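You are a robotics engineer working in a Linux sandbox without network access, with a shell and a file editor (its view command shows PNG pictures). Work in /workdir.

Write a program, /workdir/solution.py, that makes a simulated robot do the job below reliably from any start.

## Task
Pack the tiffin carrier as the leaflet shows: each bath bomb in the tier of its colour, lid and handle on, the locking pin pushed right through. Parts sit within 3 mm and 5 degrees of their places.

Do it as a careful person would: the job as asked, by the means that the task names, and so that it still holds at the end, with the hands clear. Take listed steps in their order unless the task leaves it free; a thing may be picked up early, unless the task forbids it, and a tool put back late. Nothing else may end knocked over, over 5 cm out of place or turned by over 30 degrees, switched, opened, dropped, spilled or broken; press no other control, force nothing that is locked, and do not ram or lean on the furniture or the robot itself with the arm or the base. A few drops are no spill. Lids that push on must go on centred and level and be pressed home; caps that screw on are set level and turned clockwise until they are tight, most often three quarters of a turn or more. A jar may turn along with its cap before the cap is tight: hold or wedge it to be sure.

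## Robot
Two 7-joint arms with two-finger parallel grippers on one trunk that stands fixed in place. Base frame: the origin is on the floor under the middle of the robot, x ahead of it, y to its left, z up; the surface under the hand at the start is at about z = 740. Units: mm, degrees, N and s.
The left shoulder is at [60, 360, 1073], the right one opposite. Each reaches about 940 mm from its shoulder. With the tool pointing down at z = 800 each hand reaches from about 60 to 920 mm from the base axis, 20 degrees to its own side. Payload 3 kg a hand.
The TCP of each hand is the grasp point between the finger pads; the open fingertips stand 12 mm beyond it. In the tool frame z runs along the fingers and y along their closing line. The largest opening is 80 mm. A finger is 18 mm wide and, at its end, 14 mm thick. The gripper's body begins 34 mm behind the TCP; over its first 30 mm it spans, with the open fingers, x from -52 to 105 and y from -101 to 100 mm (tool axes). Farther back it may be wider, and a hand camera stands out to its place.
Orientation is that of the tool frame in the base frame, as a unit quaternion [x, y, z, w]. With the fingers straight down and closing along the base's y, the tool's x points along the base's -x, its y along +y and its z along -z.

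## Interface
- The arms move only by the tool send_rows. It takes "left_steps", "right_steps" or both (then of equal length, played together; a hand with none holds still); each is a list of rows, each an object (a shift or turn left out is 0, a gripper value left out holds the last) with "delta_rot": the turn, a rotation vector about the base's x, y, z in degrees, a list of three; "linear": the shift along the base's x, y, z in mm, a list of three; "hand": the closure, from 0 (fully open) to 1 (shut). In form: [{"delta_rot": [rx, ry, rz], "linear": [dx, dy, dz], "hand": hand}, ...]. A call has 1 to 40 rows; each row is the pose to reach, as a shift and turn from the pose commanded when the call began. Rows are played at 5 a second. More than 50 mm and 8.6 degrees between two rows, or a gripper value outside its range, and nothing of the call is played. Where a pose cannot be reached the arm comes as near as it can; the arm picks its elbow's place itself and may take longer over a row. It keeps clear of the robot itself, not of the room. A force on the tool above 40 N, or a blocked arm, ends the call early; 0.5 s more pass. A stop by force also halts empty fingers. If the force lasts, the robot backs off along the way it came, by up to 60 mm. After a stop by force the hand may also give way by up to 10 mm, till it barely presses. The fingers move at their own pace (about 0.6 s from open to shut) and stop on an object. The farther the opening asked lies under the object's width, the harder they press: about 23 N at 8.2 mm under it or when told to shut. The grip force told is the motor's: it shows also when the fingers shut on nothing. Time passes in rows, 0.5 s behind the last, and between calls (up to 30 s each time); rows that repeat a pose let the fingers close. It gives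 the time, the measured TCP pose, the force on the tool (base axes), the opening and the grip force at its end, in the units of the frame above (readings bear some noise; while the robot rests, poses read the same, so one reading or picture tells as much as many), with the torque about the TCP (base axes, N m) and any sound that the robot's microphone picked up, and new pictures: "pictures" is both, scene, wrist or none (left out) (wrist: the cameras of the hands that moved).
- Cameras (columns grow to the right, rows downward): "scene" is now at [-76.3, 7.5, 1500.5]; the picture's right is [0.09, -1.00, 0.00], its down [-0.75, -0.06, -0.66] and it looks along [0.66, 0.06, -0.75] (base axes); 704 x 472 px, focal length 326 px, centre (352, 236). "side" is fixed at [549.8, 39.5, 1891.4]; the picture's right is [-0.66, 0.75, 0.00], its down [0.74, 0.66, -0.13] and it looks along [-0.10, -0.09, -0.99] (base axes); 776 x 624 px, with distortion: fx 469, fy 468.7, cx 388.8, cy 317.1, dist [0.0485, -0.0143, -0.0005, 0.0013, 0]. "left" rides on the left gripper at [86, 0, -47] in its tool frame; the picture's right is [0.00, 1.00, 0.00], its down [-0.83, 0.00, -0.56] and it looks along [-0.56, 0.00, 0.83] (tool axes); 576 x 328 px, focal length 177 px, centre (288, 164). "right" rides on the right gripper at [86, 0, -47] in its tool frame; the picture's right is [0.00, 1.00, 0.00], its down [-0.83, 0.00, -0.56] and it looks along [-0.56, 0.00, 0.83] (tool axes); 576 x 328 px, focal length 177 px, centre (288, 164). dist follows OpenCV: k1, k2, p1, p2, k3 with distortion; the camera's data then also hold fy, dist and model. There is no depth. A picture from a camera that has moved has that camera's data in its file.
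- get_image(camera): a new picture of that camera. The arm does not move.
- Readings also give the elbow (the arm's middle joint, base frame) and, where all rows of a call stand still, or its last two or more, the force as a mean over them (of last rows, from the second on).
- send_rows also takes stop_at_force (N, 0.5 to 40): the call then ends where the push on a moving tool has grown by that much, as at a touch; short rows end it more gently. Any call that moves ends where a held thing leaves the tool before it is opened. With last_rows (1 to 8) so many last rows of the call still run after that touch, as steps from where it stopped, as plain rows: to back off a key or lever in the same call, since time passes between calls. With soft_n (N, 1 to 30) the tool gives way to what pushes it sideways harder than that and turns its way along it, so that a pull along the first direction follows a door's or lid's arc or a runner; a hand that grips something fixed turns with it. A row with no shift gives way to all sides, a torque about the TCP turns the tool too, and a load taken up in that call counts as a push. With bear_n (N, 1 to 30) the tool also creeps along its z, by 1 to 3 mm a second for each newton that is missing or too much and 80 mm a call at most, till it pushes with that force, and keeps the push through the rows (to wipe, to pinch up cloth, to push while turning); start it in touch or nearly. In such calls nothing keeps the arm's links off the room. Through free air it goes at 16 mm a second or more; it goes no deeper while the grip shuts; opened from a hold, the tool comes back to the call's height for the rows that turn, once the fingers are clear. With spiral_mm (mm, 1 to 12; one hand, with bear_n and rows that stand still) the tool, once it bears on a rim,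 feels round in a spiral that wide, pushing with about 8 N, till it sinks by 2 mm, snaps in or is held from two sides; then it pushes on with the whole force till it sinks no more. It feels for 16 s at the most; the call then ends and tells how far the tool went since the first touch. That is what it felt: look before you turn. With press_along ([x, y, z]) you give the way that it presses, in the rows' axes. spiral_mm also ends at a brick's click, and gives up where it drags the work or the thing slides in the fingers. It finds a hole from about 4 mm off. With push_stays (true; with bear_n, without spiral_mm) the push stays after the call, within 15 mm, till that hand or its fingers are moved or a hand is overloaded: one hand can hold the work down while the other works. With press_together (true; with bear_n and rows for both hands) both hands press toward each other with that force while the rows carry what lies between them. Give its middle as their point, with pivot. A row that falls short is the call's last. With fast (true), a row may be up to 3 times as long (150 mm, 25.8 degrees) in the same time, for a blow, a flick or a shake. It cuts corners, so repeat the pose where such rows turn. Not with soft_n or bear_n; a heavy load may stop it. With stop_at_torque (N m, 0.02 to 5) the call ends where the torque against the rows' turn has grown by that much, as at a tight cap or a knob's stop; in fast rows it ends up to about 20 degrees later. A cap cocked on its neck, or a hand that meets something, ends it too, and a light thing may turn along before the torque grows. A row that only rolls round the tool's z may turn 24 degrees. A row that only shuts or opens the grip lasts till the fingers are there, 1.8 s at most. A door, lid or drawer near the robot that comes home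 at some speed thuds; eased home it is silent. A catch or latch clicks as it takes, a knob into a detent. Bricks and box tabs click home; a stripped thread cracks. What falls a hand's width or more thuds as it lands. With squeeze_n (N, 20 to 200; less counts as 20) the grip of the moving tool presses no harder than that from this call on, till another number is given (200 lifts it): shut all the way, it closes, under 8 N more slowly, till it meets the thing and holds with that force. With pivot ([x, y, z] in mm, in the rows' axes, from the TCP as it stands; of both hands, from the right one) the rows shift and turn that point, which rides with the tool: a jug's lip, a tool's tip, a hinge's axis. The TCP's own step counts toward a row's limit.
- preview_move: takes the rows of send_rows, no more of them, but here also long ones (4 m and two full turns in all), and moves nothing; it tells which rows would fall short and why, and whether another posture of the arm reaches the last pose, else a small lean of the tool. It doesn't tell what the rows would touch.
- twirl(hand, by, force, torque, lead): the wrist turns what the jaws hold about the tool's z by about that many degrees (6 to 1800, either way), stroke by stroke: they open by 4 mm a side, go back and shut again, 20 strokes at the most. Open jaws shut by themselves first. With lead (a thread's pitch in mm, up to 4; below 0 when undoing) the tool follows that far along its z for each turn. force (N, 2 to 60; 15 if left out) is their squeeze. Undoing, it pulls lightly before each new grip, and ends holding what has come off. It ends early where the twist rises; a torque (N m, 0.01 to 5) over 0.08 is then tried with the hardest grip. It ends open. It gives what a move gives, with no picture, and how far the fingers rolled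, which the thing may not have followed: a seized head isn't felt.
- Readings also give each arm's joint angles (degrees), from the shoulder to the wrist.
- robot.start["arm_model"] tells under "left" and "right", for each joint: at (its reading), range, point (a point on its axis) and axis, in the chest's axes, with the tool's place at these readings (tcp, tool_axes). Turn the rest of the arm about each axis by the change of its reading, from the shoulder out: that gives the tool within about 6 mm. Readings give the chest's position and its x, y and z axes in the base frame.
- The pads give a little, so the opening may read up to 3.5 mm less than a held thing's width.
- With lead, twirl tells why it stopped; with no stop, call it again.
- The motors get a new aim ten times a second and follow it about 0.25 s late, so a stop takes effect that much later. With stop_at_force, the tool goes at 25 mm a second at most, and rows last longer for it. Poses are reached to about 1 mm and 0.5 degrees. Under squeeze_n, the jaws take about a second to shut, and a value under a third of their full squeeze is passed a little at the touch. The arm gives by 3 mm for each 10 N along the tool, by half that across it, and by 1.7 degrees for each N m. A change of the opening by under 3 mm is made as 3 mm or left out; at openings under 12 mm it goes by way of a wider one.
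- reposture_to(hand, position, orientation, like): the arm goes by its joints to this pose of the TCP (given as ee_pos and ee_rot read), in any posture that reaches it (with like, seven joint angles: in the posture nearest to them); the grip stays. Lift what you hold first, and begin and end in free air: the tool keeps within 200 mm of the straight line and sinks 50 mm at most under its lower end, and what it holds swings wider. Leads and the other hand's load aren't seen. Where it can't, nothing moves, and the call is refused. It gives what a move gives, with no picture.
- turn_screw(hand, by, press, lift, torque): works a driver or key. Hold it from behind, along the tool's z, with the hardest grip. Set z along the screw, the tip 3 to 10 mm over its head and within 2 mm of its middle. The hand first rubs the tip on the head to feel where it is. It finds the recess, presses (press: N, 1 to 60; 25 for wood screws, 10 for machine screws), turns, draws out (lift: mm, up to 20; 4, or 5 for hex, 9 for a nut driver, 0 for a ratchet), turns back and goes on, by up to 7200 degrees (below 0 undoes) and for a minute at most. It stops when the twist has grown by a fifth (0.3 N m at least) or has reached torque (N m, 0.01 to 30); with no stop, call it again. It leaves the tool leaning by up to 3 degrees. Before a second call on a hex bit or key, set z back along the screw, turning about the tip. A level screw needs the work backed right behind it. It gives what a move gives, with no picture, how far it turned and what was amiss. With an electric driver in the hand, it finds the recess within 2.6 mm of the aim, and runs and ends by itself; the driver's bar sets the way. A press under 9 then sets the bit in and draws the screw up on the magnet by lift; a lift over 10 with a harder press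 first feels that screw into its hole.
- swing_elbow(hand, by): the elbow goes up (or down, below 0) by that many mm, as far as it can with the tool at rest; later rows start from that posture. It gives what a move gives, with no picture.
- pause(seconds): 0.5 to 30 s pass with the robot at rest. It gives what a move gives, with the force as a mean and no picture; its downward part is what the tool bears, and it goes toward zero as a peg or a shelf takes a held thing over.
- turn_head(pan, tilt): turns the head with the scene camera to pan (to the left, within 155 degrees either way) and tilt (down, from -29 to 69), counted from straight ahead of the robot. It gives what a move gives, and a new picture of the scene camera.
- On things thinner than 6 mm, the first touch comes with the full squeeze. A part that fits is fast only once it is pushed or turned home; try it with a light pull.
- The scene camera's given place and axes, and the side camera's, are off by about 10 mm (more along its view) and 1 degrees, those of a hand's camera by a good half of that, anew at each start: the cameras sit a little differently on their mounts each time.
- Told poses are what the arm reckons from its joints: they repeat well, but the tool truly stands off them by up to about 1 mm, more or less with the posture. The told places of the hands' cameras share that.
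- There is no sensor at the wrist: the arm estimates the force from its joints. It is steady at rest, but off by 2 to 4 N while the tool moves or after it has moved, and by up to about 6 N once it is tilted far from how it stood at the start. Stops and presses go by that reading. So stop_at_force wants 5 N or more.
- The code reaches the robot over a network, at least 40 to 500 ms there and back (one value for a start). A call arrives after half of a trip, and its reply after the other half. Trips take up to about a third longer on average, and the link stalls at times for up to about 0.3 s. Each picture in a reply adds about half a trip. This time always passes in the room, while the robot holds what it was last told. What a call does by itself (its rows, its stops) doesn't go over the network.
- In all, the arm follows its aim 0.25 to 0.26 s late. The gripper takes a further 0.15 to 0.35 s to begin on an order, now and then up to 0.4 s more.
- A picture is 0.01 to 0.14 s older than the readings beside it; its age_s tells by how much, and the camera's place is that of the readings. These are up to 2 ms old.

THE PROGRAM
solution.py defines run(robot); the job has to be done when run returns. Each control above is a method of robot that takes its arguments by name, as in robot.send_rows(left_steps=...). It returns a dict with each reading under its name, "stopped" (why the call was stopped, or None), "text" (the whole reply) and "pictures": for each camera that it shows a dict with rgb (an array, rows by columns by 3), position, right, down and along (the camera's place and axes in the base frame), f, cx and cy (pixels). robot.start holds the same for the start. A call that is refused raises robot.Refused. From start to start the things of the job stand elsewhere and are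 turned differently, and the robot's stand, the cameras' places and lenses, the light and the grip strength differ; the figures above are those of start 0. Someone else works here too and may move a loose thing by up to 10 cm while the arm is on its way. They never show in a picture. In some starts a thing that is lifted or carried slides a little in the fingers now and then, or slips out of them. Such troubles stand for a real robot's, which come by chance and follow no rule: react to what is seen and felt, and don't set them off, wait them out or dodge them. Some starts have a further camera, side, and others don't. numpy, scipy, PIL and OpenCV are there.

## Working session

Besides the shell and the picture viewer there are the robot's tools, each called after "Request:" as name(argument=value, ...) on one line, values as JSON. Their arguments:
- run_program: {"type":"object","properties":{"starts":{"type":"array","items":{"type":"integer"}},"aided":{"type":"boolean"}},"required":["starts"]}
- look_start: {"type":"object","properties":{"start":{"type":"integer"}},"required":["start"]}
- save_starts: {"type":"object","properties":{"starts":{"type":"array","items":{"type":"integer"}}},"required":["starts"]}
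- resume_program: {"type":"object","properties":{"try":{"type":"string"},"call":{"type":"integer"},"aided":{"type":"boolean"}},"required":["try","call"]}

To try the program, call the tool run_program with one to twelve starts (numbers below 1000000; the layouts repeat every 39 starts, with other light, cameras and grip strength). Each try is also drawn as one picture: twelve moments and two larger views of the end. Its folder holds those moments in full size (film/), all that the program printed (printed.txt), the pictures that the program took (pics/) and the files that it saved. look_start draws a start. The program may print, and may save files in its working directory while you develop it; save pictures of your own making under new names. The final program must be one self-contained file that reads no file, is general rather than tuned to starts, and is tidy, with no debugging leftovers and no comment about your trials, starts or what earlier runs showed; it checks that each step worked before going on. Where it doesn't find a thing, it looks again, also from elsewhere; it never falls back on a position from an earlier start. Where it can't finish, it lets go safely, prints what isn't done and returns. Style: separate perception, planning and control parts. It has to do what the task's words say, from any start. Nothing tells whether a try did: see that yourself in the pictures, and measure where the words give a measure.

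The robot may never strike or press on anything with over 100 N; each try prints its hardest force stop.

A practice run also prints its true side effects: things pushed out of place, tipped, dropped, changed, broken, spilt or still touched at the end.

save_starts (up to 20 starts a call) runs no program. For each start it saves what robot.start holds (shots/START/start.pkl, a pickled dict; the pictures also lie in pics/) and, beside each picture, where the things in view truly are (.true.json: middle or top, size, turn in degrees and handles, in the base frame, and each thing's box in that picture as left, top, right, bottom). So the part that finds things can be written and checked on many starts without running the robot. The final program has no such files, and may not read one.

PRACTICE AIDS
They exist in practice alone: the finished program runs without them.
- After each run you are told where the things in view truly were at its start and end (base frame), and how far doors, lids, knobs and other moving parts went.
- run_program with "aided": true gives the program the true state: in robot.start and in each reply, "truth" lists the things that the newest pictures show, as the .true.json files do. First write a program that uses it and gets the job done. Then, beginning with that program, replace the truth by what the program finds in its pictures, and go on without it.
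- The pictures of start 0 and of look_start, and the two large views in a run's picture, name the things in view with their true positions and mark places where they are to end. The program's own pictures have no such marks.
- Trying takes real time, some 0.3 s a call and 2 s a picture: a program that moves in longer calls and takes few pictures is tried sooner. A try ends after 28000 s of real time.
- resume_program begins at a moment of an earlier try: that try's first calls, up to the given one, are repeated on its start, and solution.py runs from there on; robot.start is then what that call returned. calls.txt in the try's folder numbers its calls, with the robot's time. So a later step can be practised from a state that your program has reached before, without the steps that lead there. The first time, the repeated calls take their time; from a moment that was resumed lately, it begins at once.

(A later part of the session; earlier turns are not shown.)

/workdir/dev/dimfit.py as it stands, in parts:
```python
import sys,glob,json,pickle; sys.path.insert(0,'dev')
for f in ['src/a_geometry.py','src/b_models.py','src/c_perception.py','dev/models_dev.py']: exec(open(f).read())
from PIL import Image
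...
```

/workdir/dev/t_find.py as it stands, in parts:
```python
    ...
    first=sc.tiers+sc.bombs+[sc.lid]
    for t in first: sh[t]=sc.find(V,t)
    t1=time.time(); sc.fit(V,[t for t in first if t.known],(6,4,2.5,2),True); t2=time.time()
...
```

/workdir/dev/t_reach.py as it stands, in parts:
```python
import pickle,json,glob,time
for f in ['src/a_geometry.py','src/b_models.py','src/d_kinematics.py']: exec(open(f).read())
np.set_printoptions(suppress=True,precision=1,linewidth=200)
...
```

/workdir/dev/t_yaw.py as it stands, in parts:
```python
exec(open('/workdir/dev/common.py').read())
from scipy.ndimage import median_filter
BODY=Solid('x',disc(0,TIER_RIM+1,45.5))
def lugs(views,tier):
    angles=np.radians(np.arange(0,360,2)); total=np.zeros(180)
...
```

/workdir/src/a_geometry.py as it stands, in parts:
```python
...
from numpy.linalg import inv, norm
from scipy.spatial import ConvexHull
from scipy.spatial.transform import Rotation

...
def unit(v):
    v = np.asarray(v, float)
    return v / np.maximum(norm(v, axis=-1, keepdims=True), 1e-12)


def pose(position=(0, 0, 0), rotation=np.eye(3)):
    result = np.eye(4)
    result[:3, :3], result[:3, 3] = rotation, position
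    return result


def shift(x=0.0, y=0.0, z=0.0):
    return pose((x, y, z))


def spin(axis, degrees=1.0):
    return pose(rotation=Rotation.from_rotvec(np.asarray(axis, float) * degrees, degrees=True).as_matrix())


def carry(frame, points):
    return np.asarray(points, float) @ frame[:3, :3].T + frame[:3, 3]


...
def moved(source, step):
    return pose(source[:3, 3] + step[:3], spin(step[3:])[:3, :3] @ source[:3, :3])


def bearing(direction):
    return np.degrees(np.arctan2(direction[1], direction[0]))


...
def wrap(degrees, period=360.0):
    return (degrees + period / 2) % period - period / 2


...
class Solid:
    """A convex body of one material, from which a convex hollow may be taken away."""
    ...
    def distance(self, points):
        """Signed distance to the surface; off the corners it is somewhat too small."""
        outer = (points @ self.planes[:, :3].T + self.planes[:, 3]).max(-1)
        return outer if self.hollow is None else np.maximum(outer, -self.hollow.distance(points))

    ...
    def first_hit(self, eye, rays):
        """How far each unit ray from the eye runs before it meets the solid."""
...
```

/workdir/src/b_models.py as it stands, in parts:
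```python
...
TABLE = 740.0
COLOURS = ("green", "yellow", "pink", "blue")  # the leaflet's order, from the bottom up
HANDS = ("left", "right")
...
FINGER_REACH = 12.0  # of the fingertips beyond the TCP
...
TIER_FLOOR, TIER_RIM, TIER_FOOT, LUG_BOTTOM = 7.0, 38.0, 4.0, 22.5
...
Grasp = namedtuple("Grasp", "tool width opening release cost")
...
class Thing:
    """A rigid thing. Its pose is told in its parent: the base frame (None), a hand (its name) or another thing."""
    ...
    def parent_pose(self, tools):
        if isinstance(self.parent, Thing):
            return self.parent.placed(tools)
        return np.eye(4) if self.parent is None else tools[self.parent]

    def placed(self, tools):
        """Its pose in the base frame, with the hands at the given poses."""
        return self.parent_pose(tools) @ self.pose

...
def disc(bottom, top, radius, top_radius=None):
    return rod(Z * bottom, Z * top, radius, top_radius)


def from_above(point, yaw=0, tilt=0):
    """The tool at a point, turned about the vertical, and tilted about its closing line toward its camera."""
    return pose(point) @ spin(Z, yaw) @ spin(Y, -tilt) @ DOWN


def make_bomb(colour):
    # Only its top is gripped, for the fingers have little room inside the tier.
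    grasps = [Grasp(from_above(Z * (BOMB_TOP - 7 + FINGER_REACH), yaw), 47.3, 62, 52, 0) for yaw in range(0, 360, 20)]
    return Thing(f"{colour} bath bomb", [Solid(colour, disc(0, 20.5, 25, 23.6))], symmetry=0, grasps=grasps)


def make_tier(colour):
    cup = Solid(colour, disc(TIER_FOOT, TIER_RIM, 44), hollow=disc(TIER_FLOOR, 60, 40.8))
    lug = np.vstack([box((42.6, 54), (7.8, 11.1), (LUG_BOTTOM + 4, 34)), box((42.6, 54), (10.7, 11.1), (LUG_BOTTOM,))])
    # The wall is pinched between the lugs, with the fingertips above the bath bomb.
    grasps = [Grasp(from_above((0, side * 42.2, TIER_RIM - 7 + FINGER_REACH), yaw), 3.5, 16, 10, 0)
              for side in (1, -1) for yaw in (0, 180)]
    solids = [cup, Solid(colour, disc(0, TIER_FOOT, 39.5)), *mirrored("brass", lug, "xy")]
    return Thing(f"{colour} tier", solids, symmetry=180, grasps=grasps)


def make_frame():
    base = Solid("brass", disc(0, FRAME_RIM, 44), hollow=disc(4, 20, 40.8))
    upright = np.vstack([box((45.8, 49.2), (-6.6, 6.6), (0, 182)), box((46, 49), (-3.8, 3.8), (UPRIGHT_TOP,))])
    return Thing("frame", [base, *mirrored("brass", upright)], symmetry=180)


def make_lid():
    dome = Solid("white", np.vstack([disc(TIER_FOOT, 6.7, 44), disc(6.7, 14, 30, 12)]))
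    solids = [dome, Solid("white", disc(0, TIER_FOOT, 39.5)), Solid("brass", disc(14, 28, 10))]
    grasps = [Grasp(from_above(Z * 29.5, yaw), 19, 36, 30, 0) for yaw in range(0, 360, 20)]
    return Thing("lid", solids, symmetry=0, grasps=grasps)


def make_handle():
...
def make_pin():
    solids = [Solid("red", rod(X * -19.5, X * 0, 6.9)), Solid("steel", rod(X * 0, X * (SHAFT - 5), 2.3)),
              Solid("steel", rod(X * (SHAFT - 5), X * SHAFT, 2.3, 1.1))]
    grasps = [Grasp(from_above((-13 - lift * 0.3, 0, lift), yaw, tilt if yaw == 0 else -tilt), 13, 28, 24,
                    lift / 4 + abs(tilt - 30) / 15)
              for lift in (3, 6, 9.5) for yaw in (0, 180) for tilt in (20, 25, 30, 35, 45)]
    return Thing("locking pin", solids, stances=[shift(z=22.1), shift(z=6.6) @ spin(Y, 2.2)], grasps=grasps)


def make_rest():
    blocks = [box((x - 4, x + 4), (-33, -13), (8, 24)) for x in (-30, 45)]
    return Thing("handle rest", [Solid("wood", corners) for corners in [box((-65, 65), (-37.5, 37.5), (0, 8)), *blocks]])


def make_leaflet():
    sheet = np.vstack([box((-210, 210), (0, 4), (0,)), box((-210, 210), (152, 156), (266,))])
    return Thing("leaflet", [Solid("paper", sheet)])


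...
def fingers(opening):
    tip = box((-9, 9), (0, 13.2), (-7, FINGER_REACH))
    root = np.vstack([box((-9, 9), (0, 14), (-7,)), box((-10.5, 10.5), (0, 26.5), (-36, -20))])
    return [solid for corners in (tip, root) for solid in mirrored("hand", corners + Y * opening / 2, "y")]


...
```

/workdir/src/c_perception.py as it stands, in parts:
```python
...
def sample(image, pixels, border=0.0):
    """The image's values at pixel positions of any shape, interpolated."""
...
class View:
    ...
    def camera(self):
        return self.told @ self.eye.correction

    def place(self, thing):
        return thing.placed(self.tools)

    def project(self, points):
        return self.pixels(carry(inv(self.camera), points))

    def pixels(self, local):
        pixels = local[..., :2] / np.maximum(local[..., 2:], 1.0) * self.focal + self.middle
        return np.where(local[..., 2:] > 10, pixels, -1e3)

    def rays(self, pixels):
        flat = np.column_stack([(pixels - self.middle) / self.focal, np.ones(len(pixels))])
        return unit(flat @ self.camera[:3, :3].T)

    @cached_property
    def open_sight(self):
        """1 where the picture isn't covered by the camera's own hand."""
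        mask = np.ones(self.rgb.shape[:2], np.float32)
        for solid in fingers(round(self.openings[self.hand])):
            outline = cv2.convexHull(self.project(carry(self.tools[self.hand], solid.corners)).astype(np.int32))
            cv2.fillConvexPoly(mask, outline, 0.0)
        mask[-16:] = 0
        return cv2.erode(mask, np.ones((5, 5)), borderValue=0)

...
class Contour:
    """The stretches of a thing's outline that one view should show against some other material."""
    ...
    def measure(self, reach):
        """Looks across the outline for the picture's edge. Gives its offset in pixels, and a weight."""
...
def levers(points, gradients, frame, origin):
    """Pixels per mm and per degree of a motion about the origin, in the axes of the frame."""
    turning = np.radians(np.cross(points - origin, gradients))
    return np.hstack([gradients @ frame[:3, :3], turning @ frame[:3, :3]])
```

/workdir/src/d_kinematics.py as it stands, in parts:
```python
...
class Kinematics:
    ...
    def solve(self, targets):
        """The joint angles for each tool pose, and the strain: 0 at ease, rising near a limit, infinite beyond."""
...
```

```bash
cd /workdir && python - <<'E'
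import re
p='src/a_geometry.py'; s=open(p).read()
s=s.replace("from scipy.spatial import ConvexHull\n","from scipy.ndimage import median_filter\nfrom scipy.spatial import ConvexHull\n")
s=s.replace('''    @cached_property
    def edges(self):''','''    def at(self, frame):
        return Solid(self.material, carry(frame, self.corners), self.hollow and carry(frame, self.hollow.corners))

    @cached_property
    def edges(self):''')
open(p,'w').write(s.rstrip()+"\n\n\n")

p='src/b_models.py'; s=open(p).read()
s=s.replace('''    grasps = [Grasp(from_above((0, side * 42.2, TIER_RIM - 7 + FINGER_REACH), yaw), 3.5, 16, 10, 0)
              for side in (1, -1) for yaw in (0, 180)]''','''    grasps = [Grasp(from_above((0, side * 42.2, TIER_RIM - 7 + FINGER_REACH), yaw), 3.5, 16, 10, 0)
              for side in (1, -1) for yaw in (0, 180)]''')
s=s.replace('''lift / 4 + abs(tilt - 30) / 15)
              for lift in (3, 6, 9.5) for yaw in (0, 180) for tilt in (20, 25, 30, 35, 45)]''','''lift / 4 + abs(tilt - 45) / 10)
              for lift in (3, 6, 9.5) for yaw in (0, 180) for tilt in (25, 30, 35, 40, 45)]''')
open(p,'w').write(s.rstrip()+"\n\n\n")
p='src/c_perception.py'; s=open(p).read(); open(p,'w').write(s.rstrip()+"\n\n\n")
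E
cat > src/c_scene.py <<'E'
# How far a fit may move a thing, in mm and degrees along and about its parent's axes.
STANDING = np.array([4, 4, 0.05, 0.02, 0.02, 4])
LOOSE = np.array([3, 3, 3, 3, 3, 3])
SEEN = 0.45  # the share of a thing's outline that has to lie on edges of the picture


class Scene:
    """All things of the job, and the means to find them and to measure their poses in pictures."""

    def __init__(self):
        self.frame, self.lid, self.handle, self.pin = make_frame(), make_lid(), make_handle(), make_pin()
        self.rest, self.leaflet = make_rest(), make_leaflet()
        self.tiers, self.bombs = [make_tier(c) for c in COLOURS], [make_bomb(c) for c in COLOURS]
        self.parts = [*self.tiers, *self.bombs, self.lid, self.frame, self.handle, self.pin]
        self.things = [*self.parts, self.rest, self.leaflet]

    def known(self):
        return [thing for thing in self.things if thing.known]

    def members(self, thing):
        """The thing and all that it carries."""
        return [member for member in self.known() if thing in member.lineage]

    def held(self, hand):
        return next((part for part in self.parts if part.parent == hand), None)

    @staticmethod
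    def slack(thing):
        return STANDING if thing.parent is None and len(thing.stances) == 1 else LOOSE

    def fit(self, views, things, reaches=(4, 2.5, 1.5), calibrate=False):
        """Moves the things till their outlines lie on the pictures' edges; with calibrate the cameras' mounts, too.

        Every picture but the last is allowed a small error of its arm's pose."""
        eyes = list({view.eye for view in views}) if calibrate else []
        slots = {item: 6 * k + np.arange(6) for k, item in enumerate([*things, *eyes, *views])}
        spreads = [self.slack(thing) for thing in things] + [np.repeat((6.0, 0.7), 3)] * len(eyes)
        for view in views:
            doubt = 1 if calibrate else 0.001 if view is views[-1] else 1 if view.hand == views[-1].hand else 3
            spreads.append(np.repeat((0.35, 0.05), 3) * doubt)
        stiffness, total = np.concatenate(spreads) ** -2.0, np.zeros(6 * len(slots))
        members = [member for member in self.known() if any(thing in member.lineage for thing in things)]
        for reach in reaches:
            contours = [Contour(view, member, self.known()) for view in views for member in members]
            terms = [self.linearised(contour, reach, slots) for contour in contours if len(contour) >= 5]
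            step = np.zeros_like(total)
            for tolerance in (reach, reach / 2, reach / 3, reach / 4):
                matrix, pull = np.diag(stiffness), -stiffness * total
                for columns, slopes, offsets, weights in terms:
                    weights = weights / (1 + ((offsets - slopes @ step[columns]) / tolerance) ** 2) / 0.6 ** 2
                    matrix[np.ix_(columns, columns)] += slopes.T @ (slopes * weights[:, None])
                    pull[columns] += slopes.T @ (weights * offsets)
                step = np.linalg.solve(matrix, pull)
            for thing in things:
                thing.pose = moved(thing.pose, step[slots[thing]])
                if self.slack(thing) is STANDING:
                    thing.pose = shift(*thing.pose[:2, 3], TABLE) @ spin(Z, bearing(thing.pose[:, 0]))
            for eye in eyes:
                eye.correction = moved(eye.correction, step[slots[eye]])
            total += step
            for view in views:
                total[slots[view]] = 0

    @staticmethod
    def linearised(contour, reach, slots):
        """A contour's offsets from the picture's edges, and how they change with the unknowns that bear on them."""
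        view = contour.view
        points, gradients = contour.gradients()
        blocks = {thing: levers(points, gradients, thing.parent_pose(view.tools), view.place(thing)[:3, 3])
                  for thing in contour.thing.lineage if thing in slots}
        if view.eye in slots:
            blocks[view.eye] = -levers(points, gradients, view.told, view.camera[:3, 3])
        if contour.thing.holder != view.hand:
            blocks[view] = -levers(points, gradients, np.eye(4), view.camera[:3, 3])
        return np.concatenate([slots[item] for item in blocks]), np.hstack(list(blocks.values())), *contour.measure(reach)

    def support(self, views, thing, tolerance=1.5):
        """The share of the visible outline of a thing and its load that lies on edges, and that outline's length."""
        hits = length = 0
        for view, member in itertools.product(views, self.members(thing)):
            contour = Contour(view, member, self.known())
            if len(contour):
                offsets, weights = contour.measure(max(2, tolerance))
                hits, length = hits + ((np.abs(offsets) < tolerance) & (weights > 0.25)).sum(), length + len(contour)
        return hits / (length + 5), length

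    def likeness(self, thing):
        """The thing with its load as one body, whose topmost member comes first."""
        members = self.members(thing)
        if len(members) <= 1:
            return thing
        tools = dict.fromkeys(HANDS, np.eye(4))
        frames = {member: inv(thing.placed(tools)) @ member.placed(tools) for member in members}
        members.sort(key=lambda member: -carry(frames[member], member.solids[0].centre)[2])
        solids = [solid.at(frames[member]) for member in members if member not in self.bombs for solid in member.solids]
        return Thing(thing.name, solids, thing.stances, thing.symmetry)

    def adopt(self, views, thing, matches):
        """Fits the thing from the likeliest of some (score, pose). Leaves it at the best, and gives its support."""
        matches, best = sorted(matches, key=lambda match: -match[0])[:3], (0.0, 0.0, None)
        for score, thing.pose in matches:
            if score > 0.6 * matches[0][0]:
                self.fit(views, [thing], (6, 4, 2.5))
                if thing in self.tiers and thing.parent is None:
                    thing.pose = thing.pose @ spin(Z, lug_bearing(views, thing))
                    self.fit(views, [thing], (2,))
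                share = self.support(views, thing, 2)[0]
                best = max(best, (share * score, share, thing.pose), key=lambda match: match[0])
        thing.pose = best[2]
        return best[1]

    def find(self, views, thing, around=None, radius=150, least=SEEN):
        """Seeks a thing on the table, everywhere or near a point. Where it isn't found, the old belief stays."""
        before, body = (thing.parent, thing.pose), self.likeness(thing)
        thing.parent = None
        matches = [climb(views, body, start, scatter_on_table) for start in sightings(views, body, around, radius)]
        if self.adopt(views, thing, matches) >= least:
            return True
        thing.parent, thing.pose = before
        return False

    def track(self, views, things):
        """Measures things that should be close to where they are believed. Gives those that the pictures don't bear out."""
        before = {thing: thing.pose for thing in things}
        self.fit(views, things, (6, 4, 2.5, 1.5))
        lost = [thing for thing in things if self.support(views, thing)[0] < SEEN]
        for thing in lost:
            thing.pose = before[thing]
        return lost

    def find_in_hand(self, views, part):
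        """Seeks a part that may have slid or turned between the fingers."""
        before, body = part.pose, self.likeness(part)
        body.parent = part.parent
        if self.adopt(views, part, [climb(views, body, before, scatter_in_grip)]) >= SEEN:
            return True
        part.pose = before
        return False


@lru_cache(32)
def probes(thing):
    """For each material of a thing, points just inside and well outside its edges, with weights of either sign."""
    groups, rng = {}, np.random.default_rng(0)
    for solid in thing.solids:
        start, end, first, second = solid.edges
        pick = rng.choice(len(start), 200, p=norm(end - start, axis=1) / norm(end - start, axis=1).sum())
        middle, outward = (start + end)[pick] / 2, unit(first + second)[pick]
        depth = np.clip(0.25 * solid.radius, 5, 25)
        inner = middle - outward * min(0.4 * thickness(solid), depth)
        outer = middle + outward * depth
        free = np.min([part.distance(outer) for part in thing.solids if part.material == solid.material], 0) > depth / 2
        count = int(np.clip(solid.radius * 1.2, 8, 70))
        groups.setdefault(solid.material, []).append(np.stack([inner[free][:count], outer[free][:count]], 1))
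    pairs = {material: np.vstack(group) for material, group in groups.items()}
    shares = unit([len(pair) ** 0.25 for pair in pairs.values()]) ** 2
    return [(material, pair.reshape(-1, 3), np.tile((1, -1), len(pair)) * share / len(pair))
            for (material, pair), share in zip(pairs.items(), shares)]


def thickness(solid):
    return np.ptp(solid.corners @ solid.planes[:, :3].T, axis=0).min()


def resemblance(views, thing, poses):
    """For each pose, how much more the thing's inside than its surroundings look like its materials."""
    total = np.zeros(len(poses))
    for view in views:
        frames = (inv(view.camera) @ thing.parent_pose(view.tools) @ poses).astype(np.float32)
        for material, points, weights in probes(thing):
            local = points.astype(np.float32) @ frames[:, :3, :3].transpose(0, 2, 1) + frames[:, None, :3, 3]
            total += sample(view.material(material), view.pixels(local)) @ weights
    return total


def sightings(views, thing, around, radius):
    """Yields a pose for each spot of the table over which the pictures show the thing's main material."""
    mark, cell = thing.solids[0], 5.0
    grid = np.mgrid[150:1150:cell, -650:750:cell].transpose(1, 2, 0)
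    for stance in thing.stances:
        centre = carry(stance, mark.centre)
        points = np.dstack([grid, np.full(grid.shape[:2], TABLE + centre[2])])
        pixels = [view.project(points) for view in views]
        votes = sum(sample(view.material(mark.material), at) for view, at in zip(views, pixels))
        votes /= sum(sample(view.open_sight, at) for view, at in zip(views, pixels)) + 0.5
        size = 0.5 * mark.radius / cell
        votes = cv2.GaussianBlur(votes, (0, 0), size) - cv2.GaussianBlur(votes, (0, 0), 2 * size)
        if around is not None:
            votes[norm(grid - around[:2], axis=-1) > radius] = 0
        peaks = (votes == cv2.dilate(votes, np.ones((7, 7)))) & (votes > max(0.3 * votes.max(), 0.01))
        for spot in grid[peaks][np.argsort(-votes[peaks])[:4]]:
            yield shift(*(spot - centre[:2]), TABLE) @ stance


def scatter_on_table(thing, poses, scale, rng):
    """The poses, shifted and turned at random about the thing's main solid."""
    mark, count = thing.solids[0], len(poses)
    yaws = np.where(rng.random(count) < scale, rng.uniform(0, 360, count), rng.normal(0, 10 * scale, count))
    centres = poses[:, :3] @ (*mark.centre, 1)
    centres[:, :2] += rng.normal(0, scale * (4 + 0.15 * mark.radius), (count, 2))
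    poses[:, :3, :3] = Rotation.from_rotvec(np.outer(yaws, Z), degrees=True).as_matrix() @ poses[:, :3, :3]
    poses[:, :3, 3] = centres - poses[:, :3, :3] @ mark.centre
    return poses


def scatter_in_grip(thing, poses, scale, rng):
    """The poses, slid and turned at random in the plane of the finger pads."""
    steps = rng.normal(0, scale, (len(poses), 6)) * (5, 0.5, 5, 2, 12, 2)
    poses[:, :3] = Rotation.from_rotvec(steps[:, 3:], degrees=True).as_matrix() @ poses[:, :3]
    poses[:, :3, 3] += steps[:, :3]
    return poses


def climb(views, thing, start, scatter):
    """A random search from a pose toward more resemblance. Gives the best score and its pose."""
    rng, poses = np.random.default_rng(0), start[None]
    for scale in (1, 0.7, 0.5, 0.3, 0.15):
        parents = poses[rng.integers(len(poses), size=240 if thing.symmetry else 100)]
        trials = np.vstack([poses, scatter(thing, parents, scale, rng)])
        scores = resemblance(views, thing, trials)
        poses = trials[np.argsort(-scores)[:8]]
    return scores.max(), poses[0]


def lug_bearing(views, tier):
    """How far the tier's lugs stand turned from where they are believed. They show as pairs of specks around it."""
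    angles, body, total = np.radians(np.arange(0, 360, 2)), Solid("", disc(0, TIER_RIM + 1, 45.5)), np.zeros(180)
    rings = np.array([np.column_stack([radius * np.cos(angles), radius * np.sin(angles), np.full(180, height)])
                      for radius in (48, 50, 52) for height in (28, 32)])
    for view in views:
        frame = view.place(tier)
        eye, pixels = carry(inv(frame), view.camera[:3, 3]), view.project(carry(frame, rings))
        clear = np.isinf(body.first_hit(eye, unit(rings.reshape(-1, 3) - eye))).reshape(-1, 180)
        clear &= sample(view.open_sight, pixels) > 0.99
        logs = np.log(sample(view.rgb, pixels) + 8)
        specks = np.minimum(norm(logs - median_filter(logs, (1, 21, 1), mode="wrap"), axis=-1), 0.5) * clear
        total += (specks - clear * specks.sum() / max(clear.sum(), 1)).mean(0) * min(1, 200 / norm(eye)) ** 2
    total = total[:90] + total[90:]
    return wrap(2.0 * (sum(np.roll(total, step) for step in (-6, -5, 5, 6)) - total).argmax(), 180)


E
python - <<'E'
p='/workdir/dev/t_find.py'; s=open(p).read()
s=s.replace("for t in first: sh[t]=sc.find(V,t)","for t in first: sh[t]=sc.find(V,t,least=0.15)")
open(p,'w').write(s)
E
(python dev/t_find.py 0 3 4 6 11 16 > /tmp/a.txt &  python dev/t_find.py 18 19 24 27 34 37 > /tmp/b.txt; wait); cat /tmp/a.txt /tmp/b.txt | sed 's/1\.00\///g'
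```

```text
== 0 [ 6.  1. 12.  1.] [-4.31  0.07 -3.91 -0.28 -0.37  0.73] [ 2.68  2.63 -3.45 -0.34 -0.34  0.33]
    gtie 0.84 | ytie 0.73 | ptie 0.73 | btie 0.67 | gbom 0.94 | ybom 0.92 | pbom 0.96 | bbom 0.97 | llid 0.97 | ffra 0.87 | hhan 0.89 | lpin 0.87 | hres 0.72 | llea 0.69
== 3 [ 7.  1. 12.  1.] [ -8.25   2.33 -12.26  -0.3   -0.07   0.32] [-1.42 -0.3  -1.01 -0.02  0.3  -0.38]
    gtie 0.83 | ytie 0.86 | ptie 0.74 | btie 0.66 | gbom 0.98 | ybom 0.97 | pbom 0.94 | bbom 0.97 | llid 0.98 | ffra 0.95 | hhan 0.85 | lpin 0.81 | hres 0.85
== 4 [ 6.  1. 13.  1.] [ 2.22  4.88  3.07 -0.57 -0.04 -0.12] [-3.   -5.06 12.6  -0.31 -0.86  0.11]
    gtie 0.80 | ytie 0.71 | ptie 0.62 | btie 0.59 **[ 1.8 -1.3  0. ] 0 t0/0 | gbom 0.95 | ybom 0.85 | pbom 0.91 | bbom 0.94 | llid 0.91 | ffra 0.85 | hhan 0.80 | lpin 0.79 | hres 0.70 | llea 0.73
== 6 [ 6.  1. 13.  1.] [-2.09  0.6   8.97  0.81  0.39  0.07] [-4.56  3.41 15.73 -0.45  0.16 -0.24]
    gtie 0.87 | ytie 0.76 | ptie 0.74 | btie 0.68 **[-0.5 -2.2  0. ] -1 t0/0 | gbom 0.94 | ybom 0.94 | pbom 0.95 | bbom 0.98 | llid 0.97 | ffra 0.88 | hhan 0.79 **[ 1.2  1.1 -2. ] -0 t98/97 | lpin 0.92 | hres 0.70
== 11 [ 6.  1. 13.  1.] [ 1.18 -7.48  1.53  0.2  -0.25  0.33] [ 7.02 -2.18  7.45 -0.14 -0.58 -0.39]
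    gtie 0.90 | ytie 0.74 | ptie 0.77 | btie 0.70 | gbom 0.97 | ybom 0.95 | pbom 0.93 | bbom 0.97 | llid 0.99 | ffra 0.89 | hhan 0.81 | lpin 0.93 | hres 0.75 | llea 0.71
== 16 [ 7.  1. 14.  1.] [-3.47 -0.76  1.74 -0.28  0.59  0.04] [ -5.57  -0.61 -11.18  -0.31  -0.14  -0.24]
    gtie 0.90 | ytie 0.73 | ptie 0.75 | btie 0.76 | gbom 0.96 | ybom 0.93 | pbom 0.95 | bbom 0.97 | llid 0.98 | ffra 0.88 | hhan 0.83 | lpin 0.89 | hres 0.74 | llea 0.70
== 18 [ 5.  1. 13.  1.] [ 1.89 -0.56 -4.33 -0.51 -0.65  0.45] [ 3.6  -1.56 11.51 -0.79 -0.16  0.52]
    gtie 0.89 | ytie 0.81 | ptie 0.78 | btie 0.82 | gbom 0.95 | ybom 0.96 | pbom 0.96 | bbom 0.97 | llid 0.98 | ffra 0.85 | hhan 0.89 | lpin 0.92 | hres 0.81
== 19 [ 6.  1. 13.  1.] [-0.91  1.05 -5.02 -0.46 -0.31 -0.3 ] [ 1.02 -0.55  8.93 -0.49  0.08 -0.49]
    gtie 0.85 | ytie 0.84 | ptie 0.72 | btie 0.66 | gbom 0.90 | ybom 0.96 | pbom 0.94 | bbom 0.97 | llid 0.98 | ffra 0.91 | hhan 0.84 | lpin 0.91 | hres 0.79 | llea 0.67
== 24 [ 7.  1. 15.  1.] [-5.44 -2.37  1.77 -0.13 -0.    0.06] [-4.38 -4.61 -7.69  0.62 -0.12  0.09]
    gtie 0.93 | ytie 0.85 | ptie 0.82 | btie 0.76 | gbom 0.95 | ybom 0.95 | pbom 0.94 | bbom 0.98 | llid 0.95 | ffra 0.90 | hhan 0.90 | lpin 0.87 | hres 0.78 | llea 0.68
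== 27 [ 7.  1. 13.  1.] [ 1.71 -0.33  4.98 -0.49 -0.5   0.15] [ 5.85  5.42 -6.09 -0.33  0.01 -0.02]
    gtie 0.87 | ytie 0.70 | ptie 0.72 | btie 0.70 | gbom 0.93 | ybom 0.89 | pbom 0.92 | bbom 0.95 | llid 0.96 | ffra 0.80 | hhan 0.84 | lpin 0.91 | hres 0.65 | llea 0.72
== 34 [ 7.  1. 14.  1.] [-1.33 -3.63 -5.62 -0.06  0.28  0.27] [ 1.45 -0.32  2.61 -0.34 -0.02 -0.26]
    gtie 0.87 | ytie 0.81 | ptie 0.77 | btie 0.75 | gbom 0.95 | ybom 0.92 | pbom 0.92 | bbom 0.98 | llid 0.98 | ffra 0.88 | hhan 0.87 | lpin 0.92 | hres 0.80 | llea 0.67
== 37 [ 8.  1. 12.  1.] [ 3.59 -1.12 -0.7  -0.21  0.34 -0.12] [ 6.84 -9.16 -8.68  0.1   0.4   0.1 ]
    gtie 0.92 | ytie 0.78 | ptie 0.74 | btie 0.77 | gbom 0.96 | ybom 0.95 | pbom 0.93 | bbom 0.98 | llid 0.98 | ffra 0.91 | hhan 0.89 | lpin 0.94 | hres 0.80 | llea 0.70
```

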